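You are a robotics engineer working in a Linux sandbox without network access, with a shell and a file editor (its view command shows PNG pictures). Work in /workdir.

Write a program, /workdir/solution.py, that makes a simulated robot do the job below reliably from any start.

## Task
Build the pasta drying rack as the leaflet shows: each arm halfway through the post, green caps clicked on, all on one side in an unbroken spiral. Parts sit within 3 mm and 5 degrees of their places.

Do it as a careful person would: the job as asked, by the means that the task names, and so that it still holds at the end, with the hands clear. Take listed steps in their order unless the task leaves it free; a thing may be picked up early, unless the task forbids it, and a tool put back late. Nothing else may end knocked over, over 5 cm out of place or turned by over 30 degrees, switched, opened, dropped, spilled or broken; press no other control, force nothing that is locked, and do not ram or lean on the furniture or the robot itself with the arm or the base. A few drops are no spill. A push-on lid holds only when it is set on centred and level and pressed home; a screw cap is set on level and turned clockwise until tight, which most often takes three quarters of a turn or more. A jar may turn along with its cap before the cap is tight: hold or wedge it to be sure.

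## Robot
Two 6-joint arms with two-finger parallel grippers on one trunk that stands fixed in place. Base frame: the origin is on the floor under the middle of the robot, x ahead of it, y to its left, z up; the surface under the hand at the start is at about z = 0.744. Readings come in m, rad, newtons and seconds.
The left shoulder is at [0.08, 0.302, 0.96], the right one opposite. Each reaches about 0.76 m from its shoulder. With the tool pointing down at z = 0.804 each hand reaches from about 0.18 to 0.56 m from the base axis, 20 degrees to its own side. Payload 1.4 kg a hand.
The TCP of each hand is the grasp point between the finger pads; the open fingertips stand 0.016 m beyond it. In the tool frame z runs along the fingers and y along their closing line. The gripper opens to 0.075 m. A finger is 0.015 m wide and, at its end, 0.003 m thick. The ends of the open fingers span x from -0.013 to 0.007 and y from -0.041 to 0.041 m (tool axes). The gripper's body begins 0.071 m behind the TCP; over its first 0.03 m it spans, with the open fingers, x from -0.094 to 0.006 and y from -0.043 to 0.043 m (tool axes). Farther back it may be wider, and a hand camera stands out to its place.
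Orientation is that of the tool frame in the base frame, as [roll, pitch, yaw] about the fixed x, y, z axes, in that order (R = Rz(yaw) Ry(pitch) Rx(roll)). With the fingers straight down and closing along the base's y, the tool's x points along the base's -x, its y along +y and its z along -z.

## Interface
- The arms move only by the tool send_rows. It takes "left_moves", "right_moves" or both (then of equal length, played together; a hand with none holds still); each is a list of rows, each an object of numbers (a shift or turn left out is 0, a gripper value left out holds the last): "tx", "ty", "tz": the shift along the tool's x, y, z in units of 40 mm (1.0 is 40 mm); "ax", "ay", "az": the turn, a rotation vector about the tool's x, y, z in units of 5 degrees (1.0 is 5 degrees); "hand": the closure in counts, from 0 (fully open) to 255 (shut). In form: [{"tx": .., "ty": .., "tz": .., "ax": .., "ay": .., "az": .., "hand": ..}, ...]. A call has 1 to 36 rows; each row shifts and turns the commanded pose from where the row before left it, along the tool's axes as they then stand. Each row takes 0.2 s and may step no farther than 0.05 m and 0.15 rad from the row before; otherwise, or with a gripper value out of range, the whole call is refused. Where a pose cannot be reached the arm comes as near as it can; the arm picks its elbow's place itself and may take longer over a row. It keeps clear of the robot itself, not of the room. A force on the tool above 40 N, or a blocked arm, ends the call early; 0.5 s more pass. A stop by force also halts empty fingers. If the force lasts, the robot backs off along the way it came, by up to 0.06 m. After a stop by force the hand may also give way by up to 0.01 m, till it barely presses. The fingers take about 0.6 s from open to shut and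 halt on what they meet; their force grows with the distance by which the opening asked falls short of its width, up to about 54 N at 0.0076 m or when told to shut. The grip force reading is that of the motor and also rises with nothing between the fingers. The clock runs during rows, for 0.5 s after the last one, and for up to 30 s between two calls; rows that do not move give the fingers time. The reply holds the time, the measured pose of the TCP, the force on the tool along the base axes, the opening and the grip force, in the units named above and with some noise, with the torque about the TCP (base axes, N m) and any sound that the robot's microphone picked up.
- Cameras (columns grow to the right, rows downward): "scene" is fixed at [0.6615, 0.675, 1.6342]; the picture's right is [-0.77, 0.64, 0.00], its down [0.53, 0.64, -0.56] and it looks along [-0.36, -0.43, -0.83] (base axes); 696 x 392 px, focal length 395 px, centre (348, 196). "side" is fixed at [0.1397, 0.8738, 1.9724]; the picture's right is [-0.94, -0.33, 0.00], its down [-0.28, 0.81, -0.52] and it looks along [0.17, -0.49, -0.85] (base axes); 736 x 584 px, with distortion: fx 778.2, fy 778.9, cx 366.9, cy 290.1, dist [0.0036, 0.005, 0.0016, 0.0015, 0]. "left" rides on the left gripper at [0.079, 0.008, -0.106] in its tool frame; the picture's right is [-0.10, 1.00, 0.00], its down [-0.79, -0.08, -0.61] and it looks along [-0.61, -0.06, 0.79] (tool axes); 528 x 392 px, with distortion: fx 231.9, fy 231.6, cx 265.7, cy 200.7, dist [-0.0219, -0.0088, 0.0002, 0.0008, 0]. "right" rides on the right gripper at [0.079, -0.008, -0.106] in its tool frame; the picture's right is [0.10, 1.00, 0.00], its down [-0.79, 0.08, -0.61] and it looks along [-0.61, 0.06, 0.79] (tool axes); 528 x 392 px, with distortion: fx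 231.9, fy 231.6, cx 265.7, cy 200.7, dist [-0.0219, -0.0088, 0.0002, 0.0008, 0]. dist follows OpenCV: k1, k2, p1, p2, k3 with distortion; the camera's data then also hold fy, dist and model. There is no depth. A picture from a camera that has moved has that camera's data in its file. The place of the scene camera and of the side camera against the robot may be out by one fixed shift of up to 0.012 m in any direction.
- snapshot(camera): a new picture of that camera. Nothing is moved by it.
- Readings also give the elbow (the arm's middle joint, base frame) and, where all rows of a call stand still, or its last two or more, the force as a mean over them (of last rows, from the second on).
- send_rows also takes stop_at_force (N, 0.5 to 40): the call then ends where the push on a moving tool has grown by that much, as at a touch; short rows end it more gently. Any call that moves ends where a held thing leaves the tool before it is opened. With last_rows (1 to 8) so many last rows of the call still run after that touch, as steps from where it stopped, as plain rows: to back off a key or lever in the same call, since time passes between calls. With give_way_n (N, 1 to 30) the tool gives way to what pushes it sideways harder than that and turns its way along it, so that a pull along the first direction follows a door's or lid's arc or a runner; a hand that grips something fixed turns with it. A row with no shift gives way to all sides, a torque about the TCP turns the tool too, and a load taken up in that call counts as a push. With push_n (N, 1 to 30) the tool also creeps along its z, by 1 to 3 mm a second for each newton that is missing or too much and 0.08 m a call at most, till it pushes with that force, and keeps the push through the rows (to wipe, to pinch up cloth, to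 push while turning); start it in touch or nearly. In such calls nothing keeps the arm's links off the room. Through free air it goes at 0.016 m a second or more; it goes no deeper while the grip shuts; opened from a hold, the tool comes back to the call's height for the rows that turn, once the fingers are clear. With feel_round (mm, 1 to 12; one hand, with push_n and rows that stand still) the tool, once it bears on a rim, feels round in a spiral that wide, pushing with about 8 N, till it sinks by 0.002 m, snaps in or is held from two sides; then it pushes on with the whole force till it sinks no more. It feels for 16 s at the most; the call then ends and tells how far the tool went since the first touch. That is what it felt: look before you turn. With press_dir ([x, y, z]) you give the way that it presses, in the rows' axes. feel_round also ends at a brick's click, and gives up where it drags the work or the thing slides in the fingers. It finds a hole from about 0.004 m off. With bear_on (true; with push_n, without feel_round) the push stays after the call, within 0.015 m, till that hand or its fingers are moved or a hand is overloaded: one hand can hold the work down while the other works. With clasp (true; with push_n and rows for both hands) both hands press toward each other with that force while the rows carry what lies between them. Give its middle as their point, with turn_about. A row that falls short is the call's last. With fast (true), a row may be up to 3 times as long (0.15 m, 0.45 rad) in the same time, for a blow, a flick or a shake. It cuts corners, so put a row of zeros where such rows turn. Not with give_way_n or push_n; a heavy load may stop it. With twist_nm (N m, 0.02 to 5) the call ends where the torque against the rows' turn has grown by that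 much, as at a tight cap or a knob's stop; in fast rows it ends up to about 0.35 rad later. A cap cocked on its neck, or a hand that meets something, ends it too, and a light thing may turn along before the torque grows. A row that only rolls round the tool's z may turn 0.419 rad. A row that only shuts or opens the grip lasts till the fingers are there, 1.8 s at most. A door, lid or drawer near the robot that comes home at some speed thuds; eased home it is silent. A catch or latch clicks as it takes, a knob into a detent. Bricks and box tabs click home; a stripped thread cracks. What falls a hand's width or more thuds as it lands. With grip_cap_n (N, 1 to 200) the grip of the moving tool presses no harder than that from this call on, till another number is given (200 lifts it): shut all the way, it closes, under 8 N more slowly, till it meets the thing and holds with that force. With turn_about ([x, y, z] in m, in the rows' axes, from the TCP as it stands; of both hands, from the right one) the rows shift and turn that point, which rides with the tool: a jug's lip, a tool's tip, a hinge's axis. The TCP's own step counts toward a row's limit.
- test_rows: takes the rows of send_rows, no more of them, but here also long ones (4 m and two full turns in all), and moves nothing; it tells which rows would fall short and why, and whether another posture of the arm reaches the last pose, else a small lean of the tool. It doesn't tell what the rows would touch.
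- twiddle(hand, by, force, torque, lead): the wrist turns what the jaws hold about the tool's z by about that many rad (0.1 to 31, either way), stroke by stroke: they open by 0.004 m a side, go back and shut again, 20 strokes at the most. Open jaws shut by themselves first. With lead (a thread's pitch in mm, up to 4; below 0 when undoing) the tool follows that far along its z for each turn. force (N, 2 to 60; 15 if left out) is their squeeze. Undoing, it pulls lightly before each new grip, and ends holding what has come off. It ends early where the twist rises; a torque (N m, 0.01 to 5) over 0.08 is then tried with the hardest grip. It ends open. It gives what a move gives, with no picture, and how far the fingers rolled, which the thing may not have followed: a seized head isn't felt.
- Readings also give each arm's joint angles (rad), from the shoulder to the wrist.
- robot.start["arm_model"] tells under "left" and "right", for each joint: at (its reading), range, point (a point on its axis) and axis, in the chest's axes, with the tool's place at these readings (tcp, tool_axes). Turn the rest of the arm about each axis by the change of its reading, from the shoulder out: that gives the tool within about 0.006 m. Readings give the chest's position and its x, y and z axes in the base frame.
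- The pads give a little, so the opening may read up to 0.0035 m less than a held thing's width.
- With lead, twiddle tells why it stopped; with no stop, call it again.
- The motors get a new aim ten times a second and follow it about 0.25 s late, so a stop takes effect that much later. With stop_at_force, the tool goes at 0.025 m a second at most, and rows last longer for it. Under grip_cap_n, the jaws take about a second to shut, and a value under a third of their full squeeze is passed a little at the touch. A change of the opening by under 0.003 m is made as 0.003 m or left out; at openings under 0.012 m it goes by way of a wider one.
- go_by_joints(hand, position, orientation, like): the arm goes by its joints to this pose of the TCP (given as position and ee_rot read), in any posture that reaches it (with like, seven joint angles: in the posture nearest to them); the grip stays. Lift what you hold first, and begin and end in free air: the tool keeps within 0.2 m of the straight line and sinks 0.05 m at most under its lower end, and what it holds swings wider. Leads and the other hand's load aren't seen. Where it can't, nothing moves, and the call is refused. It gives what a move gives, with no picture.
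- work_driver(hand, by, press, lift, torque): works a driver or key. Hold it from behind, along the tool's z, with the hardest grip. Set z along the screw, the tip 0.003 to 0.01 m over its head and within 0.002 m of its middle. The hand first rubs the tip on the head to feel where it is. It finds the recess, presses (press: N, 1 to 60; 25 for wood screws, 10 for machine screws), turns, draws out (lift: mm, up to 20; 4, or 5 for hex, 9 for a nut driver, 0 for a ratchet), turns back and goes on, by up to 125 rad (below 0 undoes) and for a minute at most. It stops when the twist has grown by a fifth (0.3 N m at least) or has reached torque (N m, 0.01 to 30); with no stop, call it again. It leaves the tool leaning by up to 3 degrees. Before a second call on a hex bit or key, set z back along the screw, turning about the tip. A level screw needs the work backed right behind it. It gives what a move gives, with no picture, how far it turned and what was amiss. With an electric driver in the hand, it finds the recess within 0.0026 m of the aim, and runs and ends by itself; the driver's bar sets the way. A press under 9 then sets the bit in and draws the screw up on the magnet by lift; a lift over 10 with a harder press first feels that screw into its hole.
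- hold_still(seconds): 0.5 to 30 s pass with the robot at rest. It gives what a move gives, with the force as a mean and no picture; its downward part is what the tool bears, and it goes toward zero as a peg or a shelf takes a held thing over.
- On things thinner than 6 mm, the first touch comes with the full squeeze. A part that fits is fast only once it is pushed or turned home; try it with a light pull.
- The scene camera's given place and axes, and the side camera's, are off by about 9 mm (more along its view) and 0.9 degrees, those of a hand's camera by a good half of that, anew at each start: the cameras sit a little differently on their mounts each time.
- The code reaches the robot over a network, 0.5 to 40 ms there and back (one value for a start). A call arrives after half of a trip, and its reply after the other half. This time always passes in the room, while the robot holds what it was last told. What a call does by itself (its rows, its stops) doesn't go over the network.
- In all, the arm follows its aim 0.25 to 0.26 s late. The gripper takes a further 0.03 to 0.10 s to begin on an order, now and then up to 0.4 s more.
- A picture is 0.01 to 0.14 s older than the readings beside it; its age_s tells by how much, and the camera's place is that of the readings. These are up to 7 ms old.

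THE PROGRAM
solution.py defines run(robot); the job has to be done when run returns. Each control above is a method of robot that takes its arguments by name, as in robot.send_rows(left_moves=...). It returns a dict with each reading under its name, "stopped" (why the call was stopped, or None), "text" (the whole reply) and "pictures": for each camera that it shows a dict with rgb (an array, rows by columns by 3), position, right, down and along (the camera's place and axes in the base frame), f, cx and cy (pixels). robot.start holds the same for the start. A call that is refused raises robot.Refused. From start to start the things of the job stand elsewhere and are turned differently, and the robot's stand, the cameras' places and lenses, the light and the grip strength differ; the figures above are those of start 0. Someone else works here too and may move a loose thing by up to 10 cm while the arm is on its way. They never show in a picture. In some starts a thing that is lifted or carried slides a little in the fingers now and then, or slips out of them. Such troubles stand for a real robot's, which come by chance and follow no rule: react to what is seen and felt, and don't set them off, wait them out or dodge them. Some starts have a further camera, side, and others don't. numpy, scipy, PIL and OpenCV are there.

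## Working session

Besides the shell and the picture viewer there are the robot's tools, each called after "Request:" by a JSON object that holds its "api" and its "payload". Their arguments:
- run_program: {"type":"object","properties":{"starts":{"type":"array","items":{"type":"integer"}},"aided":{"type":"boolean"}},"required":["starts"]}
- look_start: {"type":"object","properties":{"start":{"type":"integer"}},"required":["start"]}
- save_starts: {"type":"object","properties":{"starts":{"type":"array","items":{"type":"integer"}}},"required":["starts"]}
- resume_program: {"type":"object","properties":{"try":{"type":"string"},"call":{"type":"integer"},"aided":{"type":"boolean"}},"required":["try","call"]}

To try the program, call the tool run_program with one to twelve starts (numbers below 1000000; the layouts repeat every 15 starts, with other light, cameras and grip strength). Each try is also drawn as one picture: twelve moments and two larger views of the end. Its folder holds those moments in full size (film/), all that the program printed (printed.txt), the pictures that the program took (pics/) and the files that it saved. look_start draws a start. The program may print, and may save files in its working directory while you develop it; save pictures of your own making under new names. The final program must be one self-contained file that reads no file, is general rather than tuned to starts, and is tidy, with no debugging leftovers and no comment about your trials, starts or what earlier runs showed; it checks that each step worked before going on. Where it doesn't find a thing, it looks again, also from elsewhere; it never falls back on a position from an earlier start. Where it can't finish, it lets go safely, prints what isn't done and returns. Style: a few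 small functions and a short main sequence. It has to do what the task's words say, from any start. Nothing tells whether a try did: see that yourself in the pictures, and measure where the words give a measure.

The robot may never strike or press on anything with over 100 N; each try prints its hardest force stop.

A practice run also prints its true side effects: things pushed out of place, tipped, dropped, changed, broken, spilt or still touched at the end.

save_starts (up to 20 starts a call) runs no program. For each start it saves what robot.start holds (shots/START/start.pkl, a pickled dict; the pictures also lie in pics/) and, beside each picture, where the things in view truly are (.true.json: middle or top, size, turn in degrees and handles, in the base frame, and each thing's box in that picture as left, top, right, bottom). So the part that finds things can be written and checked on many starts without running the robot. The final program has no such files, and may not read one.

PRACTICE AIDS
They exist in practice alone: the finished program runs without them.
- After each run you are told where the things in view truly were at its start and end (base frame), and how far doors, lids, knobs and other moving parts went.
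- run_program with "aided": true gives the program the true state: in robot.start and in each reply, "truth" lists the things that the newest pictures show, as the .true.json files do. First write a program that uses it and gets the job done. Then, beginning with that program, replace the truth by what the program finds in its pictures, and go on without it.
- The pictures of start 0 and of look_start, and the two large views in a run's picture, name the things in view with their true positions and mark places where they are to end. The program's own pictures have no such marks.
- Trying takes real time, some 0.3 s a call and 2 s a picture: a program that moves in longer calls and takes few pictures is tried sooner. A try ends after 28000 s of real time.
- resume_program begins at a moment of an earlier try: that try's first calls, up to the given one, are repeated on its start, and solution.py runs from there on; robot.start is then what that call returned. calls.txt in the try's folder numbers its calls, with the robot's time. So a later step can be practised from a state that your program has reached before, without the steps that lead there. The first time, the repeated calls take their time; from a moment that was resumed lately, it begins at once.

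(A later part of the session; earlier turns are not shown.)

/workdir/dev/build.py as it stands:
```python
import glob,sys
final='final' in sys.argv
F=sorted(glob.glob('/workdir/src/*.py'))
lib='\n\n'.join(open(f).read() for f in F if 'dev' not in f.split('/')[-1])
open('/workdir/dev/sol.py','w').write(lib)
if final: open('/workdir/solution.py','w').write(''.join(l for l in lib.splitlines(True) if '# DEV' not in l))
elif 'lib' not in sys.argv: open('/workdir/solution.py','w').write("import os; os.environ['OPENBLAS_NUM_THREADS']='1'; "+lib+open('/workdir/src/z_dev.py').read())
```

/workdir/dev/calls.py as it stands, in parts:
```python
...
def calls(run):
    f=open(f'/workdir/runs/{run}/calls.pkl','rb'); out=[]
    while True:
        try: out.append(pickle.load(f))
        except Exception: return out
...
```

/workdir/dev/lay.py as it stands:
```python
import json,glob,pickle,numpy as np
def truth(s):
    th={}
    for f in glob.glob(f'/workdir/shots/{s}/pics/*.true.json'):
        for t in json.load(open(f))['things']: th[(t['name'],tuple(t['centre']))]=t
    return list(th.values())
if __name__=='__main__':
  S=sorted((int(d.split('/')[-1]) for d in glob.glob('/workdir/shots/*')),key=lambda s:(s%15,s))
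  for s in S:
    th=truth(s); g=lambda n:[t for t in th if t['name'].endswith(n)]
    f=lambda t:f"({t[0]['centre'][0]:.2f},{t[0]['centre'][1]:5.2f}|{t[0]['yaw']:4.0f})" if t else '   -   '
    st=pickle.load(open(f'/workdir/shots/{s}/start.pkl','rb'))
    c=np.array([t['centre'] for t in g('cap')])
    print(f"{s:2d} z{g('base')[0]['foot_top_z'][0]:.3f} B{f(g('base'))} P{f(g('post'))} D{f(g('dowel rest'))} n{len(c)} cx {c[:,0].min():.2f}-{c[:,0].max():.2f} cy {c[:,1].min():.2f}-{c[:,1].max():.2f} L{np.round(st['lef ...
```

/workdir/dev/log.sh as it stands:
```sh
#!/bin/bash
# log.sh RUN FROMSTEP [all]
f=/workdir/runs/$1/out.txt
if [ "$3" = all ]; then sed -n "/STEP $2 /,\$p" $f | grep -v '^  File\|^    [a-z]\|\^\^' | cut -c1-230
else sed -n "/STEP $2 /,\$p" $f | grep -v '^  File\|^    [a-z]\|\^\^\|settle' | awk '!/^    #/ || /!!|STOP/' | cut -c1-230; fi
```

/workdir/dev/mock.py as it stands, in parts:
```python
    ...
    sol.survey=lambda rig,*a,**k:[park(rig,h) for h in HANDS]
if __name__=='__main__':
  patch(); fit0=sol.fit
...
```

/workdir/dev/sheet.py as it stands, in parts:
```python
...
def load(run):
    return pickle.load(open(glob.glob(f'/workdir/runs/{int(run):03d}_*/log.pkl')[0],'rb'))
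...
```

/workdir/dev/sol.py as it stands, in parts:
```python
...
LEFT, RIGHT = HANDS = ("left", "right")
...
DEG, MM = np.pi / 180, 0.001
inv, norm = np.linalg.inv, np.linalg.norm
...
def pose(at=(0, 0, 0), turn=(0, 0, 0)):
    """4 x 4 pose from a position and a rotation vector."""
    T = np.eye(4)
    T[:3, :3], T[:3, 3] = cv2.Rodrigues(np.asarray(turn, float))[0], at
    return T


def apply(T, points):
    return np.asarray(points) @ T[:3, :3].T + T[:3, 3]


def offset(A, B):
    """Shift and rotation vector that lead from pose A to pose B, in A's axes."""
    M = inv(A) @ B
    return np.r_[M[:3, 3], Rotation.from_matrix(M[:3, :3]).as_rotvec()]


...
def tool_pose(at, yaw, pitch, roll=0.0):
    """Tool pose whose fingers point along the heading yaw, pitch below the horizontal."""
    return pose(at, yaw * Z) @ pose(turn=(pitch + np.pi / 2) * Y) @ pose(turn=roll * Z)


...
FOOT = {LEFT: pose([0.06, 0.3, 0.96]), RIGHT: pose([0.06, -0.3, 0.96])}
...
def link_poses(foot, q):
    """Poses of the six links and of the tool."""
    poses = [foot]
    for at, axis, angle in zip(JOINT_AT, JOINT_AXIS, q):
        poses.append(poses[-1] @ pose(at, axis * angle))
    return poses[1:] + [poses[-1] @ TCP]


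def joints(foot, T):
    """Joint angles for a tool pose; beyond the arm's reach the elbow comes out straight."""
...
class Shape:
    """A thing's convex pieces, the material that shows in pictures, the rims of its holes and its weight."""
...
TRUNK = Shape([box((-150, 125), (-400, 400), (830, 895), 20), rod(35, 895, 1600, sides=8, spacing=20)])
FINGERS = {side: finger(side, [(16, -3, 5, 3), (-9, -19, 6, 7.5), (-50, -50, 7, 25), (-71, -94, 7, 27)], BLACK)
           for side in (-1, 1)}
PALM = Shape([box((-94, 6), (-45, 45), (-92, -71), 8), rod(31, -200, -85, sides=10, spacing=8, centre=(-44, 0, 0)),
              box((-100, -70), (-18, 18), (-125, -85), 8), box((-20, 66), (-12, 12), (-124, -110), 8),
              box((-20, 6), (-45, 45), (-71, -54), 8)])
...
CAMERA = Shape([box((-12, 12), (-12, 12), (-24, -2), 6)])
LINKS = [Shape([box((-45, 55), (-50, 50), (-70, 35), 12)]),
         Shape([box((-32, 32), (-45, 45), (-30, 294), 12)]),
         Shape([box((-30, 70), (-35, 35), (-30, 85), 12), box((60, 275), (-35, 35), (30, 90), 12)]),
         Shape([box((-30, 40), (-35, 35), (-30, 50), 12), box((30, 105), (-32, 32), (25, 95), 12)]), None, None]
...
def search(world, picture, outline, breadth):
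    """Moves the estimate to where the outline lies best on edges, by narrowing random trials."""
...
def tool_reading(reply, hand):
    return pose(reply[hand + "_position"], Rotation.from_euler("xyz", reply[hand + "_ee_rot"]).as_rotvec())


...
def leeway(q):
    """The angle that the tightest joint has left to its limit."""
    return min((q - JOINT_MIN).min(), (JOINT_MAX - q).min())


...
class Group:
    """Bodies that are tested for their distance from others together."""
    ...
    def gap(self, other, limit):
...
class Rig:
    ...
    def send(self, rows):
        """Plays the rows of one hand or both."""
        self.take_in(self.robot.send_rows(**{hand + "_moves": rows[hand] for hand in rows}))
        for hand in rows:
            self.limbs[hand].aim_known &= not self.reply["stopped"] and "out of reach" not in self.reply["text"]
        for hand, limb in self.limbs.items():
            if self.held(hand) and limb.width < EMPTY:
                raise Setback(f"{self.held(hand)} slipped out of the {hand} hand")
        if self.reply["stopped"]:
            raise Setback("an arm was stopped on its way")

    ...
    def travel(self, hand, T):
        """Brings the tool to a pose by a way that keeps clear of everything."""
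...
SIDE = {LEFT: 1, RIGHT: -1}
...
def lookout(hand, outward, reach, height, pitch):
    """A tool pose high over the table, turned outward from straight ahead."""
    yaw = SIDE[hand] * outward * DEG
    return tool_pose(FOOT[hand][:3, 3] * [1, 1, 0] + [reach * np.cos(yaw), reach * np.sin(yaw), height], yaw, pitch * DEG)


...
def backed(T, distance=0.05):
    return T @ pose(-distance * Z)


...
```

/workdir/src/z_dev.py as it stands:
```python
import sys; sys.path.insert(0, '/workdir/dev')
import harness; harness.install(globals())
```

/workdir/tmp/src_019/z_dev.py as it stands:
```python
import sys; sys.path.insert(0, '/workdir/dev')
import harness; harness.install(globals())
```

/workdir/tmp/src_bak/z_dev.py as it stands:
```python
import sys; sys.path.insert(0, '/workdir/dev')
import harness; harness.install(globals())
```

View /workdir/tmp/a.png

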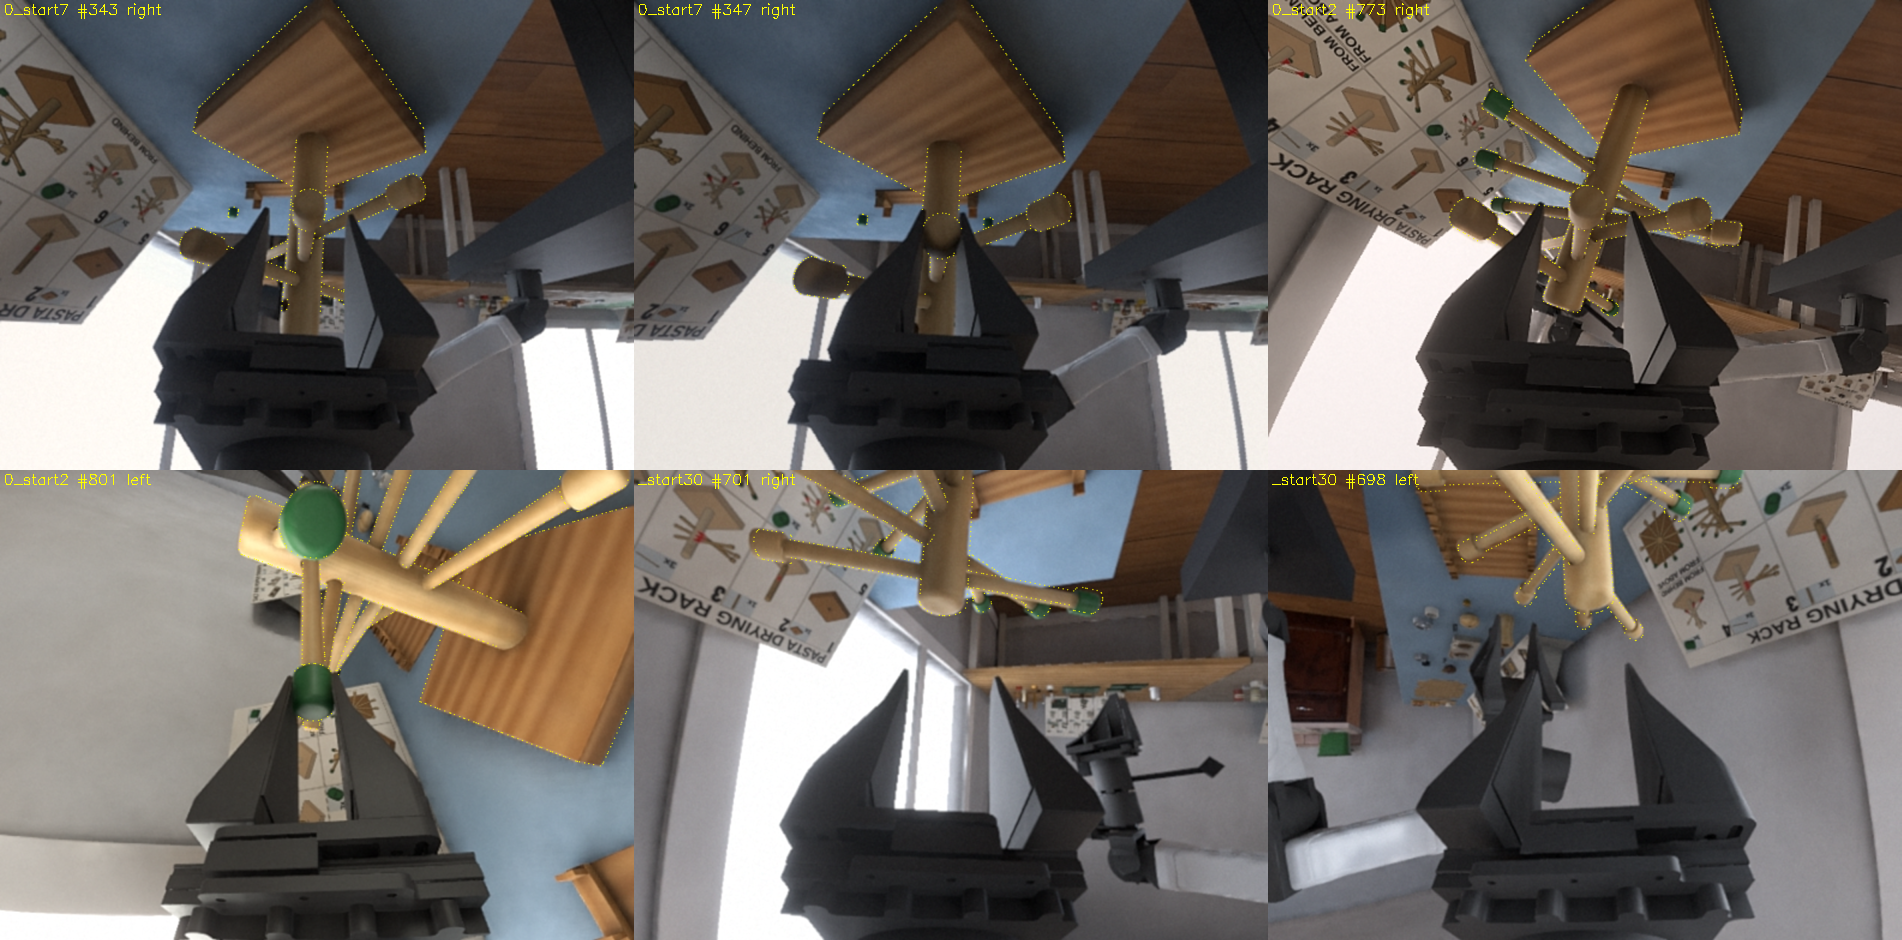

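```bash
cd /workdir/dev && cat t17.py calls.py mock.py all.sh; cat > t19.py <<'E'
from view import *
import pickle
np.set_printoptions(precision=2,suppress=True,linewidth=200)
def calls(run):
    f=open(f'/workdir/runs/{run}/calls.pkl','rb'); out={}
    while True:
        try: e=pickle.load(f); out[e['n']]=e
        except Exception: return out
if __name__=='__main__':
  for d in sorted(glob.glob('/workdir/runs/*/calls.pkl')):
    run=d.split('/')[-2]
    for n,e in calls(run).items():
        t=e['r']['text']
        if 'out of reach' in t:
            h='right' if 'right hand out' in t else 'left'; T=tool_reading(e['r'],h); q=joints(FOOT[h],T); P=link_poses(FOOT[h],q)
            mount=pose([0.079,0.008*SIDE[h],-0.106],-0.656*Y)
            parts=dict(palm=(PALM,P[-1]),cam=(CAMERA,P[-1]@mount),l2=(LINKS[2],P[2]),l3=(LINKS[3],P[3]))
            g={k:[round(1e3*Group([v]).gap(Group(o),.2)) for o in ([(TRUNK,pose())],[(LINKS[0],P[0])],[(LINKS[1],P[1])])] for k,v in parts.items()}
            print(run,n,h,T[:3,3],T[:3,2],q,g,t[t.index('(row'):][:70].split('\n')[0])
E
python3 t19.py
```

```text
from mock import *
np.set_printoptions(precision=3,suppress=True,linewidth=200)
def why(sp,T):
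    l=sp.limb; q=l.angles(T)
    if leeway(q)<0.03: return f'J{np.argmin(np.minimum(q-JOINT_MIN,JOINT_MAX-q))}'
    *links,tool=l.poses(q); hand=[(s,tool@A) for s,A in sp.riders]; links=list(zip(LINKS,links)); arm=Group(hand+links[2:4]); P=np.vstack(arm.points)
    v=dict(g=(P[:,2]-sp.ground[cells(P)]).min(),t=arm.gap(sp.things,.04),r=arm.gap(sp.robot,.055)-.015,s=Group(hand).gap(Group(links[:2]),.055)-.015); k=min(v,key=v.get); return f'{k}{v[k]/MM:.0f}'
if __name__=='__main__':
  for s in (5,18,80):
    rig=make(s); w=rig.world; park(rig,*HANDS)
    if s==5: sp=rig.space(LEFT,width=POST_OPENING); print([why(sp,raised(w['post']@rod_grasp(a,95,-90,POST_PINCH),.008)) for a in(100,115,130,145,160)],[w[c][:2,3] for c in CAPS])
    else:
        sp=rig.space(RIGHT,width=OPENING)
        for a in ARMS[::5]: print(s,w[a][:3,3],w[a][:3,2],[why(sp,raised(w[a]@rod_grasp(-129,p,from_the_top(w[a])),.008)) for p in(40,55,70,85,100)])
from cal import *
def calls(run):
    f=open(f'/workdir/runs/{run}/calls.pkl','rb'); out=[]
    while True:
        try: out.append(pickle.load(f))
        except Exception: return out
def tau(c,h):
    q=joints(FOOT[h],tool_reading(c['r'],h)); *L,T=link_poses(FOOT[h],q); F=np.array(c['r'][h+'_ft_force']); M=np.array(c['r'][h+'_torque'])
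    return np.array([(A[:3,:3]@a)@(np.cross(T[:3,3]-A[:3,3],F)+M) for A,a in zip(L,JOINT_AXIS)]),q-joints(FOOT[h],c['aim'][h]),F
"""kinematics-only dry run of the planning on saved starts: python3 mock.py "[starts]" [v]"""
from cal import *
import cal,types,traceback,harness,os
from lay import truth
sol.TRACE=lambda *a:0
class Fake:
    Refused=RuntimeError
    def __init__(s,st):
        s.start=st; s.aim={h:tool_reading(st,h) for h in HANDS}; s.q={h:joints(FOOT[h],s.aim[h]) for h in HANDS}; s.w=dict.fromkeys(HANDS,.075); s.t=0; s.n=0
    def reply(s,text=''):
        r=dict(stopped=None,text=text,time_s=s.t); s.n+=1
        for h in HANDS:
            T=link_poses(FOOT[h],s.q[h])[-1]; r[h+'_position']=T[:3,3]; r[h+'_ee_rot']=Rotation.from_matrix(T[:3,:3]).as_euler('xyz'); r[h+'_grip_width']=s.w[h]; r[h+'_joint angles']=s.q[h]; r[h+'_ft_force']=[0,0,0]
        return r
    def go_by_joints(s,hand,position,orientation,**k): s.aim[hand]=link_poses(FOOT[hand],s.q[hand])[-1]; return s.reply()
    def hold_still(s,seconds): s.t+=seconds; return s.reply()
    def send_rows(s,**kw):
        for h in HANDS:
            for r in kw.get(h+'_moves',[]):
                v=np.array([r.get(k,0) for k in('tx','ty','tz','ax','ay','az')])*np.repeat([.04,5*DEG],3); assert norm(v[:3])<.05 and norm(v[3:])<.15,v
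                s.aim[h]=s.aim[h]@pose(v[:3],v[3:]); a=joints(FOOT[h],s.aim[h]); s.q[h]=np.clip(s.q[h],a-STICTION,a+STICTION); s.t+=.2
                if 'hand' in r: s.w[h]=.075*(1-r['hand']/255)
        s.t+=.5; return s.reply('snap' if len(kw)==2 else '')
def make(s):
    st=pickle.load(open(f'/workdir/shots/{s}/start.pkl','rb')); rig=Rig(Fake(st)); w=rig.world; f=f'/workdir/tmp/mock{s}.pkl'
    if not os.path.exists(f):
        for c in ["scene","side","left","right"]*2: study(rig,Picture(c,st['pictures'][c],rig.casts[c]),AS_LAID_OUT)
        for t in truth(s):
            if t['name']=='drying rack post' and missing(w,['post']): w.put('post','table',pose([*t['centre'][:2],0],(t['yaw']+90)*DEG*Z)@lying_post(33,[90])[0])
        for c,t in zip(CAPS,[t for t in truth(s) if t['name']=='arm end cap']): w.put(c,'table',pose([*t['centre'][:2],.011]))
        rig.terrain.add(w,Picture('scene',st['pictures']['scene'],rig.casts['scene']))
        pickle.dump((harness.wstate(w),rig.terrain.__dict__),open(f,'wb'))
    a,rig.terrain.__dict__=pickle.load(open(f,'rb')); harness.wload(w,a)
    if w['arm 0'][0,2]<0: w.put('arm rest','table',w.frames['arm rest'].local@pose(turn=np.pi*Z)); print('flipped',end=' ')
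    rig.terrain.bare|=grown(footprint(w.bodies('table').values()),.045); rig.terrain.add(w,Picture('scene',st['pictures']['scene'],rig.casts['scene']))
    return rig
def check(rig,camera,names,moved=1):
    rig.robot.t+=.5; w=rig.world; o=Outline(w,Picture(camera,rig.robot.start['pictures'][camera]),names); w.covariance*=.3
    bad=[n for i,n in enumerate(names) if (o.owners==i).sum()<6]
    if bad: raise Setback(f'unseen {bad} by {camera}')
grip0=Rig.grip
def grip(rig,hand,width):
    grip0(rig,hand,width or (.038 if rig.limbs[hand].width>.06 else .02)); rig.limbs[hand].shut=width==0; return rig.limbs[hand].width
def feel(rig,hand,camera,target,entry,tip,depth,force):
    w=rig.world; rig.check(camera,[rig.held(hand),target]); rig.glide(hand,tool_for(w,hand,rig.held(hand),w[target]@entry@pose(.008*Z)@inv(tip)))
def patch():
    Rig.check=check; Rig.grip=grip; sol.feel_in=feel; Limb.strain=lambda *a:0; Rig.picture=lambda *a:0; sol.TRIES=1
    sol.survey=lambda rig,*a,**k:[park(rig,h) for h in HANDS]
if __name__=='__main__':
  patch(); fit0=sol.fit
  for s in eval(sys.argv[1]):
    sol.fit=fit0; sol.LOG=lambda *a:0; t=time.time(); rig=make(s); L=[]; sol.fit=lambda *a,**k:0
    sol.LOG=lambda *a:L.append(a) if a[0].strip() not in('settle','find','centre','centre end','thread','swing','squeeze','post miss','slide') else 0
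    try:
        for i,(step,*args) in enumerate(sol.STEPS): L.append(('STEP',i,round(rig.robot.t),round(time.time()-t))); step(rig,*args)
        res='OK'
    except Setback as e: res=f'step {i} {e} @'+'>'.join(f.name for f in traceback.extract_tb(e.__traceback__)[1:] if f.name not in('persist','best_of','<lambda>'))
    if len(sys.argv)>2: print(' '.join(('\n' if a[0]=='STEP' else '')+' '.join(map(str,a)) for a in L))
    print(s,res,'t',round(rig.robot.t),'n',rig.robot.n,'cpu',round(time.time()-t),*[np.hstack(a[1:]).astype(int) for a in L if a[0]=='spot'],[a[1] for a in L if a[0]=='turn' and abs(a[1])>5],'moved',sum('put down' in str(a) for a in L),'low',[(a[1],a[2][0]) for a in L if 'best' in a[0] and a[2][0]<7],flush=True)
#!/bin/bash
cd /workdir/dev; export OPENBLAS_NUM_THREADS=1
timeout 570 python3 mock.py "${1:-[0,30,1,31,2,32,3,18,4,19,5,35,80,6,21]}" > ../tmp/o1 2>&1 &
timeout 570 python3 mock.py "${2:-[81,7,8,9,10,25,40,11,12,13,28,118,14,29]}" > ../tmp/o2 2>&1; wait; cat ../tmp/o1 ../tmp/o2 | cut -c1-260
016_start3 57 left [0.47 0.02 0.91] [ 0.17 -0.99  0.02] [-0.31  0.68  0.56 -1.28 -1.09  0.06] {'palm': [200, 200, 141], 'cam': [200, 200, 200], 'l2': [154, 120, -29], 'l3': [165, 200, 111]} (row 1: the arm can't take that pose from this posture; short by 0.0 m
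017_start3 73 left [0.49 0.04 0.93] [-0.17 -0.98 -0.06] [-0.21  0.73 -0.    0.22 -1.5   1.08] {'palm': [200, 200, 154], 'cam': [200, 200, 200], 'l2': [193, 134, -29], 'l3': [200, 200, 150]} (row 2: joint 5 at its end (1 is at the shoulder); short by 0.006 m an
020_start10 555 right [ 0.29 -0.4   0.8 ] [ 0.39  0.13 -0.91] [-0.52  0.07  0.99  0.22  0.31 -0.67] {'palm': [38, 66, 73], 'cam': [29, 72, 81], 'l2': [104, 94, -23], 'l3': [98, 118, 90]} (row 3: the arm would meet the robot's body; short by 0.007 m and 0.0 
020_start10 567 right [ 0.28 -0.4   0.8 ] [ 0.39  0.14 -0.91] [-0.51  0.06  1.    0.23  0.32 -0.66] {'palm': [37, 63, 71], 'cam': [26, 69, 79], 'l2': [104, 92, -22], 'l3': [98, 116, 90]} (row 3: the arm would meet the robot's body; short by 0.008 m and 0.0 
```

```bash
cd /workdir && cat > dev/cfg.py <<'E'
def experiment(G,rig,spy,S):
    globals().update(G); import pickle
    exec('''
rng=np.random.default_rng(S); out=[]
h=RIGHT; o=LEFT; l=rig.limbs[h]; w=rig.world
rig.travel(RIGHT,lookout(RIGHT,0,0.35,1.06,60))
if S%2: rig.travel(LEFT,tool_pose([0.45,0.1,0.98],-70*DEG,30*DEG))
else: rig.travel(LEFT,lookout(LEFT,20,0.23,1.06,76))
def bodies(hand,q):
    P=link_poses(FOOT[hand],q); m=rig.limbs[hand].mount
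    return [(PALM,P[-1]),(CAMERA,P[-1]@m)]+[(FINGERS[s],P[-1]@pose(s*.0375*Y)) for s in(-1,1)],list(zip(LINKS,P))[:4]
a,b=bodies(o,rig.limbs[o].q); other=Group(a+b); trunk=Group([(TRUNK,pose())])
def gap(q):
    a,b=bodies(h,q); g=Group(a+b[2:]); return min(g.gap(other,.1),g.gap(trunk,.1),Group(a).gap(Group(b[:2]),.1))
while len(out)<350:
    at=rng.uniform([.3,-.1,.85],[.6,.2,1.15]) if S%2 else rng.uniform([.12,-.6,.77],[.33,.1,1.1])
    T=tool_pose(at,rng.uniform(-130,130)*DEG,rng.uniform(0,110)*DEG,rng.uniform(-90,90)*DEG); q=joints(FOOT[h],T)
    if leeway(q)<.05 or gap(q)>0.0: continue
    qs=np.linspace(l.q,q,40); g=np.array([gap(x) for x in qs]); i=np.argmax(g<.08); j=np.argmax(g<=0)
    path=np.vstack([np.linspace(l.q,qs[max(i-1,0)],11)[1:],np.linspace(qs[max(i-1,0)],qs[j],27)[1:]])
    Ts=[l.aim]+[link_poses(FOOT[h],x)[-1] for x in path]
    rows=[dict(zip(("tx","ty","tz","ax","ay","az"),(offset(A,B)/np.repeat([.04,5*DEG],3)).tolist())) for A,B in zip(Ts,Ts[1:])]
    try: r=spy.r.test_rows(right_moves=rows)
    except Exception as e: print(e); continue
    out.append((path,rig.limbs[o].q,r['text']))
    if len(out)<4: print(r)
pickle.dump(out,open('body.pkl','wb'))
''',dict(G,rig=rig,spy=spy,S=S,pickle=pickle))
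E
python3 dev/build.py
```

```text
(no output)
```

Request:
{"api": "run_program", "payload": {"starts": [0,1], "aided": true}}

```text
start 0: the program ran to its end; ended at 33 s after 354 calls; force stops 0; side effects: none; picture: runs/021_start0/film.png
truly, at the start (base frame, m): drying rack base middle [0.411, 0.176, 0.762], turned -17.0 degrees; drying rack post middle [0.414, 0.342, 0.777], turned -95.0 degrees; drying rack arm middle [0.377, -0.06, 0.764], turned -76.0 degrees; drying rack arm middle [0.388, -0.104, 0.764], turned -76.0 degrees; drying rack arm middle [0.398, -0.147, 0.764], turned -76.0 degrees; drying rack arm middle [0.409, -0.192, 0.764], turned -76.0 degrees; drying rack arm middle [0.419, -0.235, 0.764], turned -76.0 degrees; drying rack arm middle [0.43, -0.278, 0.764], turned -76.0 degrees; arm end cap middle [0.418, 0.414, 0.755], turned -100.0 degrees; arm end cap middle [0.322, 0.543, 0.755], turned -92.0 degrees; arm end cap middle [0.532, 0.529, 0.755], turned 78.0 degrees; arm end cap middle [0.436, 0.46, 0.755], turned -40.0 degrees; arm end cap middle [0.492, 0.413, 0.755], turned -110.0 degrees; arm end cap middle [0.568, 0.252, 0.755], turned 35.0 degrees; post rest middle [0.424, 0.341, 0.76], turned -95.0 degrees; dowel rest middle [0.407, -0.168, 0.754], turned -76.0 degrees
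truly, at the end (base frame, m): drying rack base middle [0.411, 0.176, 0.762], turned -17.0 degrees; drying rack post middle [0.414, 0.342, 0.777], turned -95.0 degrees; drying rack arm middle [0.377, -0.06, 0.764], turned -76.0 degrees; drying rack arm middle [0.388, -0.104, 0.764], turned -76.0 degrees; drying rack arm middle [0.398, -0.147, 0.764], turned -76.0 degrees; drying rack arm middle [0.409, -0.192, 0.764], turned -76.0 degrees; drying rack arm middle [0.419, -0.235, 0.764], turned -76.0 degrees; drying rack arm middle [0.43, -0.278, 0.764], turned -76.0 degrees; arm end cap middle [0.418, 0.414, 0.755], turned -100.0 degrees; arm end cap middle [0.322, 0.543, 0.755], turned -92.0 degrees; arm end cap middle [0.532, 0.529, 0.755], turned 78.0 degrees; arm end cap middle [0.436, 0.46, 0.755], turned -40.0 degrees; arm end cap middle [0.492, 0.413, 0.755], turned -110.0 degrees; arm end cap middle [0.568, 0.252, 0.755], turned 35.0 degrees; brass grinder nut middle [0.388, -0.425, 0.752], turned -95.0 degrees; dowel rest middle [0.407, -0.168, 0.754], turned -76.0 degrees

start 1: the program ran to its end; ended at 31 s after 354 calls; force stops 0; side effects: none; picture: runs/021_start1/film.png
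truly, at the start (base frame, m): drying rack base middle [0.481, -0.048, 0.758], turned -155.0 degrees; drying rack post middle [0.406, 0.14, 0.773], turned -87.0 degrees; drying rack arm middle [0.535, -0.258, 0.76], turned -105.0 degrees; drying rack arm middle [0.524, -0.302, 0.76], turned -105.0 degrees; drying rack arm middle [0.513, -0.345, 0.76], turned -105.0 degrees; drying rack arm middle [0.501, -0.389, 0.76], turned -105.0 degrees; drying rack arm middle [0.49, -0.432, 0.76], turned -105.0 degrees; drying rack arm middle [0.479, -0.475, 0.76], turned -105.0 degrees; arm end cap middle [0.403, 0.265, 0.751], turned -6.0 degrees; arm end cap middle [0.552, 0.29, 0.751], turned -41.0 degrees; arm end cap middle [0.624, 0.331, 0.751], turned -95.0 degrees; arm end cap middle [0.278, 0.054, 0.751], turned -65.0 degrees; arm end cap middle [0.486, 0.299, 0.751], turned 74.0 degrees; arm end cap middle [0.593, 0.21, 0.751], turned -97.0 degrees; post rest middle [0.415, 0.14, 0.756], turned -87.0 degrees; dowel rest middle [0.511, -0.368, 0.75], turned -105.0 degrees
truly, at the end (base frame, m): drying rack base middle [0.481, -0.048, 0.758], turned -155.0 degrees; drying rack post middle [0.406, 0.14, 0.773], turned -87.0 degrees; drying rack arm middle [0.535, -0.258, 0.76], turned -105.0 degrees; drying rack arm middle [0.524, -0.302, 0.76], turned -105.0 degrees; drying rack arm middle [0.513, -0.345, 0.76], turned -105.0 degrees; drying rack arm middle [0.501, -0.389, 0.76], turned -105.0 degrees; drying rack arm middle [0.49, -0.432, 0.76], turned -105.0 degrees; drying rack arm middle [0.479, -0.475, 0.76], turned -105.0 degrees; arm end cap middle [0.403, 0.265, 0.751], turned -6.0 degrees; arm end cap middle [0.552, 0.29, 0.751], turned -41.0 degrees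; arm end cap middle [0.624, 0.331, 0.751], turned -95.0 degrees; arm end cap middle [0.278, 0.054, 0.751], turned -65.0 degrees; arm end cap middle [0.486, 0.299, 0.751], turned 74.0 degrees; arm end cap middle [0.593, 0.21, 0.751], turned -97.0 degrees; post rest middle [0.415, 0.14, 0.756], turned -87.0 degrees; dowel rest middle [0.511, -0.368, 0.75], turned -105.0 degrees
```

```bash
cd /workdir/dev && : > cfg.py; grep -v '^    #' ../runs/021_start0/out.txt | cut -c1-500 | head -3; cat > t20.py <<'E'
from cal import *
import re,collections
np.set_printoptions(precision=2,suppress=True,linewidth=200)
def bodies(hand,q):
    P=link_poses(FOOT[hand],q); m=pose([0.079,0.008*SIDE[hand],-0.106],-0.656*Y)
    return dict(palm=(PALM,P[-1]),cam=(CAMERA,P[-1]@m),f1=(FINGERS[1],P[-1]@pose(.0375*Y)),f2=(FINGERS[-1],P[-1]@pose(-.0375*Y)),**{f'l{i}':(LINKS[i],P[i]) for i in range(4)})
if __name__=='__main__':
  for S in (0,1):
    D=pickle.load(open(f'../runs/021_start{S}/body.pkl','rb')); st=collections.defaultdict(list); kinds=collections.Counter()
    for path,qo,text in D:
        m=re.search(r'row (\d+): ([^;]*)',text); kinds[m and m[2]]+=1
        i=int(m[1])-1 if m else 35; B=bodies(RIGHT,path[i]); O={'o'+k:v for k,v in bodies(LEFT,qo).items()}; O.update(bar=(Shape(TRUNK.solids[:1]),pose()),pole=(Shape(TRUNK.solids[1:]),pose()),l0=B.pop('l0'),l1=B.pop('l1'))
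        g={(a,b):Group([A]).gap(Group([Bb]),.1) for a,A in B.items() for b,Bb in O.items() if not(a[0]=='l' and b[0]=='l')}; k=min(g,key=g.get)
        st[(m and m[2][:22],*k)].append(round(g[k]*1e3))
    print(kinds)
    for k,v in sorted(st.items(),key=str): print(k,len(v),np.percentile(v,[0,25,50,75,100]))
E
python3 t20.py
```

```text
{'stopped': None, 'text': "right hand would fall short: row 30, 31, 32, 33, 34, 35, 36 (row 30: the arm would meet the robot's body; short by 0.006 m and 0.017 rad; no clear posture reaches the last pose from here; it does with the tool turned by [-0.122, 0.175, 0.157] rad about the base axes)", 'right hand would fall short': "row 30, 31, 32, 33, 34, 35, 36 (row 30: the arm would meet the robot's body; short by 0.006 m and 0.017 rad; no clear posture reaches the last pose from here; it does with
{'stopped': None, 'text': 'every row is in reach', 'every row is in reach': '', 'truth': [{'name': 'drying rack base', 'centre': [0.411, 0.176, 0.762], 'size': [0.2, 0.2, 0.036], 'yaw': -17.0, 'tilt': 0, 'foot_top_z': [0.744, 0.78]}, {'name': 'drying rack post', 'centre': [0.414, 0.342, 0.777], 'size': [0.038, 0.038, 0.295], 'yaw': -95.0, 'tilt': 90, 'foot_top_z': [0.757, 0.796]}, {'name': 'drying rack arm', 'centre': [0.377, -0.06, 0.764], 'size': [0.02, 0.02, 0.272], 'yaw': -76.0, 'tilt': 90, 
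{'stopped': None, 'text': "right hand would fall short: row 36 (row 36: the arm would meet the robot's body; short by 0.004 m and 0.0 rad; no clear posture reaches the last pose from here; it does with the tool turned by [-0.262, 0.035, -0.052] rad about the base axes)", 'right hand would fall short': "row 36 (row 36: the arm would meet the robot's body; short by 0.004 m and 0.0 rad; no clear posture reaches the last pose from here; it does with the tool turned by [-0.262, 0.035, -0.052] rad abo
Counter({"the arm would meet the robot's body": 188, None: 162})
('the arm would meet the', 'cam', 'bar') 41 [-9.  4. 10. 22. 35.]
('the arm would meet the', 'cam', 'l0') 17 [-6. -3. -1.  2. 24.]
('the arm would meet the', 'cam', 'l1') 7 [-4. -3. -1.  0.  3.]
('the arm would meet the', 'f1', 'bar') 70 [-5.    4.25  9.   16.   32.  ]
('the arm would meet the', 'f1', 'l0') 6 [-5.   -3.75 -3.   -2.25  1.  ]
('the arm would meet the', 'f1', 'l1') 9 [-5. -3.  0.  3.  5.]
('the arm would meet the', 'f2', 'bar') 21 [-3. 10. 14. 24. 30.]
('the arm would meet the', 'f2', 'l0') 2 [-6.   -5.25 -4.5  -3.75 -3.  ]
('the arm would meet the', 'f2', 'l1') 4 [-4.   -3.25 -1.    1.    1.  ]
('the arm would meet the', 'l2', 'bar') 2 [19.   19.75 20.5  21.25 22.  ]
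('the arm would meet the', 'l3', 'bar') 3 [ 1.   1.5  2.   9.5 17. ]
('the arm would meet the', 'palm', 'bar') 6 [ 3.    5.25  7.   11.   30.  ]
(None, 'cam', 'bar') 58 [-10.  -5.  -4.  -2.   1.]
(None, 'cam', 'l0') 27 [-6. -3. -2. -1.  1.]
(None, 'cam', 'l1') 13 [-5. -2. -1. -1.  0.]
(None, 'cam', 'pole') 5 [-5. -4. -4. -3.  1.]
(None, 'f1', 'bar') 18 [-9.   -4.75 -3.   -1.25  0.  ]
(None, 'f1', 'l0') 8 [-5.   -3.25 -3.   -1.75  0.  ]
(None, 'f1', 'l1') 1 [-3. -3. -3. -3. -3.]
(None, 'f1', 'pole') 1 [-2. -2. -2. -2. -2.]
(None, 'f2', 'bar') 3 [-4.  -3.5 -3.  -2.  -1. ]
(None, 'f2', 'l0') 7 [-5.  -3.5 -2.  -1.  -1. ]
(None, 'l2', 'pole') 2 [-5.   -4.75 -4.5  -4.25 -4.  ]
(None, 'l3', 'bar') 1 [-1. -1. -1. -1. -1.]
(None, 'l3', 'pole') 10 [-12.    -9.    -7.    -4.25  -1.  ]
(None, 'palm', 'bar') 2 [-6.  -5.5 -5.  -4.5 -4. ]
(None, 'palm', 'l0') 1 [0. 0. 0. 0. 0.]
(None, 'palm', 'pole') 5 [-10.  -7.  -7.  -3.   0.]
Counter({None: 313, 'the arm would meet the other arm': 37})
('the arm would meet the', 'l3', 'of1') 7 [-7. -4. -2.  1.  2.]
('the arm would meet the', 'l3', 'of2') 12 [-8.   -6.   -2.5   0.25  8.  ]
('the arm would meet the', 'l3', 'opalm') 6 [-9.   -3.25  0.    3.25  5.  ]
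('the arm would meet the', 'palm', 'of1') 4 [-9.   -5.25 -3.5  -2.5  -1.  ]
('the arm would meet the', 'palm', 'of2') 6 [-4. -3. -2. -1.  0.]
('the arm would meet the', 'palm', 'opalm') 2 [0. 0. 0. 0. 0.]
(None, 'cam', 'of1') 1 [-3. -3. -3. -3. -3.]
(None, 'cam', 'of2') 6 [-5.   -4.   -3.   -1.25  2.  ]
(None, 'cam', 'opalm') 4 [-10.    -7.75  -6.5   -5.    -2.  ]
(None, 'f1', 'of1') 45 [-10.  -4.  -3.  -1.   0.]
(None, 'f1', 'of2') 100 [-10.   -4.   -2.5  -1.    0. ]
(None, 'f1', 'ol3') 2 [-6.   -5.25 -4.5  -3.75 -3.  ]
(None, 'f1', 'opalm') 29 [-10.  -5.  -4.  -2.   0.]
(None, 'f2', 'of1') 9 [-9. -3. -2. -1.  0.]
(None, 'f2', 'of2') 22 [-7. -5. -4. -1.  0.]
(None, 'f2', 'opalm') 7 [-9.  -7.  -3.  -1.5 -1. ]
(None, 'l3', 'of1') 8 [-4.   -3.25 -1.5  -1.    0.  ]
(None, 'l3', 'of2') 10 [-6.  -3.5 -2.  -1.   0. ]
(None, 'l3', 'opalm') 9 [-6. -4. -3. -2. -1.]
(None, 'palm', 'of1') 12 [-7.  -4.  -3.5 -2.   0. ]
(None, 'palm', 'of2') 46 [-8.   -4.75 -3.   -1.25  0.  ]
(None, 'palm', 'opalm') 3 [-7.  -6.5 -6.  -4.5 -3. ]
```

```bash
cd /workdir/dev && cat > t21.py <<'E'
from t20 import *
from scipy.optimize import minimize
D=pickle.load(open(f'../runs/021_start0/body.pkl','rb')); hit=[];free=[]
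for path,qo,text in D:
    m=re.search(r'row (\d+): ([^;]*)',text); i=int(m[1])-1 if m else 36
    def pts(q): B=bodies(RIGHT,q); return np.vstack([apply(T,s.points) for k,(s,T) in B.items() if k not in('l0','l1')])
    free.append(pts(path[i-1]))
    if m:
        B=bodies(RIGHT,path[i])
        if Group([B[k] for k in('palm','cam','f1','f2')]).gap(Group([B['l0'],B['l1']]),.1)>.008: hit.append(pts(path[i]))
def d(P,p):
    lo=np.array([-.15,-p[1],p[2]]);hi=np.array([p[0],p[1],p[3]]); e=np.maximum(lo-P,P-hi); return (norm(np.maximum(e,0),axis=1)+np.minimum(e.max(1),0)).min()
def cost(p): return sum(abs(d(P,p)) for P in hit)+sum(max(0,-d(P,p)) for P in free)
r=minimize(cost,[.125,.4,.8,.895],method='Nelder-Mead'); print(r.x*1e3,r.fun)
print(np.percentile([d(P,r.x)*1e3 for P in hit],[0,5,25,50,75,95,100]),np.percentile([d(P,r.x)*1e3 for P in free],[0,5,25,50]))
F=np.vstack(free)
for z in np.arange(.72,1.0,.02):
    print(round(z,2),[int(F[(abs(F[:,2]-z)<.01)&(abs(F[:,1]-y)<.025),0].min(initial=.999)*1e3) for y in np.arange(-.55,.1,.05)])
E
python3 t21.py
```

```text
[160.22 429.69 610.32 855.02] 0.4833897924880121
[-13.43  -6.64  -1.99   0.11   2.14   9.6   16.73] [-4.35  0.98  5.32 14.08]
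0.72 [999, 999, 999, 999, 999, 999, 999, 999, 999, 999, 999, 999, 999]
0.74 [999, 999, 999, 999, 999, 999, 999, 999, 309, 999, 260, 999, 999]
0.76 [148, 123, 220, 234, 201, 182, 174, 179, 196, 165, 205, 170, 999]
0.78 [122, 122, 147, 187, 188, 161, 155, 169, 185, 162, 203, 168, 166]
0.8 [120, 126, 148, 178, 171, 169, 163, 171, 173, 172, 168, 168, 164]
0.82 [120, 119, 147, 168, 165, 160, 169, 163, 171, 169, 166, 165, 163]
0.84 [123, 111, 59, 165, 163, 162, 164, 164, 164, 156, 160, 162, 162]
0.86 [122, 106, 42, 45, 122, 123, 124, 130, 136, 123, 121, 121, 126]
0.88 [98, 56, 21, 8, 118, 119, 118, 93, 73, 88, 115, 107, 116]
0.9 [64, 41, 4, 1, 93, 110, 86, 74, 49, 50, 68, 60, 56]
0.92 [-25, 45, 9, 4, 94, 115, 53, 54, 20, 9, 62, 28, 60]
0.94 [-26, 37, 26, 23, 93, 121, 54, 23, 22, -7, 40, 28, 49]
0.96 [46, -16, 31, 67, 78, 118, 66, 58, 26, -7, 24, 31, 27]
0.98 [14, -25, 32, 51, 56, 112, 65, 62, 47, -5, 24, 25, 24]
1.0 [-28, -125, -153, -124, 36, 86, 58, 66, 5, 14, 16, 25, 29]
```

```bash
cd /workdir/dev && cat > t22.py <<'E'
from cal import *
from lay import truth
import os
F=lambda h,c:int(1e3*norm(np.array(c[:2])-FOOT[h][:2,3]))
seen={}
for s in sorted(int(d) for d in os.listdir('../shots')):
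    T=truth(s); caps=[t['centre'] for t in T if t['name']=='arm end cap']; key=tuple(np.round([t['centre'][:2] for t in T if t['name'] in('drying rack base',)][0],2)) if any(t['name']=='drying rack base' for t in T) else s
    seen.setdefault((s%15,key),[]).append((s,T,caps))
for k,v in sorted(seen.items(),key=lambda kv:(kv[0][0],kv[1][0][0])):
    s,T,caps=max(v,key=lambda e:len(e[2])); far=[(int(c[0]*1e3),int(c[1]*1e3),F(LEFT,c)) for c in caps if F(LEFT,c)>660]
    g=lambda n:[(int(t['centre'][0]*1e3),int(t['centre'][1]*1e3),int(t['yaw'])) for t in T if t['name']==n]
    print([e[0] for e in v],'base',*g('drying rack base'),'post',*g('drying rack post'),'rest',*g('dowel rest'),'far',far)
E
python3 t22.py
```

```text
[0, 45, 60, 75, 105] base (411, 176, -17) post (414, 342, -95) rest (407, -168, -76) far []
[30, 90, 120] base (398, 26, -17) post (401, 193, -95) rest (394, -318, -76) far []
[1, 16] base (481, -48, -155) post (406, 140, -87) rest (511, -368, -105) far []
[31, 46, 61, 76] base (576, 11, -155) post (501, 198, -87) rest far [(720, 390, 666)]
[2, 17, 47] base (566, 45, 1) post (525, 253, -86) rest far []
[32, 62, 77] base (470, -11, 1) post (429, 196, -86) rest far []
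[3, 33, 63] base (483, 0, -67) post (398, 228, -104) rest (406, -328, -94) far []
[18, 48, 78] base (588, 39, -67) post (503, 268, -104) rest far [(816, 335, 756)]
[4, 34, 64, 79] base (555, 80, 93) post (501, 245, -89) rest far [(767, 360, 709)]
[19, 49] base (505, 83, 93) post (451, 247, -89) rest (443, -193, -86) far []
[5, 20, 65] base (565, 2, 15) post (450, 227, -93) rest far [(727, 285, 667), (768, 210, 713)]
[35, 50] base (515, 52, 15) post (400, 277, -93) rest (495, -301, -96) far []
[80] base (616, -47, 15) post (501, 177, -93) rest far [(777, 235, 719), (737, 334, 677), (819, 160, 771)]
[6, 51] base (465, 83, -172) post (424, 243, -84) rest (474, -273, -71) far []
[21, 36, 66] base (569, 41, -172) post (527, 201, -84) rest far [(703, 83, 678)]
[81] base (615, 95, -172) post (573, 255, -84) rest far [(749, 137, 708), (748, 320, 688)]
[7, 22, 37, 52, 67, 82] base (601, -87, 82) post (531, 155, -88) rest far []
[8, 23, 38, 53, 68, 83] base (569, 54, 99) post (404, 237, -96) rest (482, -281, -98) far []
[9, 24, 39, 54, 69, 84] base (577, -7, 99) post (448, 198, -83) rest far []
[10, 55, 70, 85] base (493, -21, -91) post (468, 266, -76) rest (415, -307, -77) far []
[25] base (590, -77, -91) post (565, 209, -76) rest far [(749, 216, 694)]
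[40] base (543, -24, -91) post (518, 262, -76) rest (465, -310, -77) far []
[11, 26, 41, 56, 71, 86] base (552, -78, -95) post (451, 127, -104) rest (434, -408, -89) far []
[12, 27, 42, 57, 72, 87] base (622, -93, -112) post (567, 128, -108) rest (562, -390, -102) far []
[13, 58, 73, 88] base (463, 225, 54) post (452, 413, -84) rest far []
[28, 43, 103, 133] base (472, 44, 9) post (597, 185, -129) rest (286, -216, -119) far [(761, 175, 712), (761, 104, 727), (633, -42, 667)]
[118] base (429, -28, 54) post (419, 160, -84) rest (481, -343, -74) far []
[14, 59] base (558, 9, -94) post (501, 203, -76) rest (500, -357, -113) far []
[29, 44, 74, 89] base (509, 12, -94) post (451, 206, -76) rest (450, -354, -113) far []
```

```bash
cd /workdir && dev/log.sh 020_start1 4 | grep -n -A30 'ARM 0' | head -50; cd dev; cat > t23.py <<'E'
from t19 import *
C=calls('020_start2')
for n in (800,805,806,807):
    if n in C:
        T=tool_reading(C[n]['r'],LEFT); print(n,T[:3,3],T[:3,2],joints(FOOT[LEFT],T),joints(FOOT[LEFT],backed(T)))
E
python3 t23.py
```

```text
53:ARM 0 40
54-  best take an arm (8, 2)
55-   see#168 right b:100 | b[3,-5,-2]y-155t0
56-   see#170 right b:99 | b[3,-5,-2]y-155t0
57-  best thread arm 2 (7, 3)
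58-   see#176 right b:100 a2:90 | b[3,-4,-2]y-155t0 a2[-1,-9,-1]
59-  best NO VIEW arm 2 (0, 0)
60-   see#177 left  b:99 a0:85 | b[2,-5,-2]y-155t0
61-   see#177 left  a0:89 b:100 | b[1,-6,-2]y-155t0
62-   see#177 left  a0:84 b:100 | b[1,-6,-2]y-155t0
63-SETBACK post and arm 2 did not show where expected ['mount_arm', 'thread_arm', 'check']
64-   see#181 scene b:99 p:81 a0:88 a1:97 a2:97 | b[-1,-6,-2]y-155t0 p[0,-5,0]y-154t0 a2[-2,-8,-1]
65-   see#182 side  b:73 p:86 a0:92 a1:88 a2:90 | b[0,-6,-2]y-155t0 p[0,-5,0]y-154t0 a2[-2,-10,-2]
66-   see#183 left  b:100 a0:91 | b[0,-6,-2]y-155t0
67-   see#184 right b:80 p:98 a0:91 a1:87 a2:85 | b[0,-5,-2]y-155t0 p[0,-5,0]y-154t0 a2[-3,-10,-2]
68-  best thread arm 2 (6, 3)
69-   see#186 right a2:88 | a2[0,-8,-1]
70-  best NO VIEW arm 2 (0, 0)
71-   see#187 left  b:100 a0:91 | b[0,-5,-2]y-155t0
72-   see#187 left  a0:95 b:100 | b[0,-6,-2]y-155t0
73-   see#187 left  a0:95 b:100 | b[0,-6,-2]y-155t0
74-SETBACK post and arm 2 did not show where expected ['mount_arm', 'thread_arm', 'check']
75-Traceback (most recent call last):
76-<run_path>.Setback: post and arm 2 did not show where expected
800 [0.55 0.17 1.  ] [ 0.14 -0.98 -0.15] [ 0.08  0.96 -0.58  0.85 -1.41 -0.79] [ 0.18  1.33 -1.33  1.85 -1.41 -0.17]
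805 [0.55 0.17 1.  ] [ 0.13 -0.98 -0.16] [ 0.07  0.93 -0.53  0.8  -1.4  -0.82] [ 0.17  1.32 -1.33  1.78 -1.4  -0.24]
806 [0.55 0.17 1.  ] [ 0.14 -0.98 -0.16] [ 0.08  0.94 -0.53  0.79 -1.4  -0.83] [ 0.18  1.32 -1.33  1.79 -1.41 -0.24]
807 [0.55 0.17 1.  ] [ 0.14 -0.98 -0.16] [ 0.08  0.93 -0.51  0.76 -1.4  -0.85] [ 0.18  1.33 -1.33  1.78 -1.41 -0.25]
```

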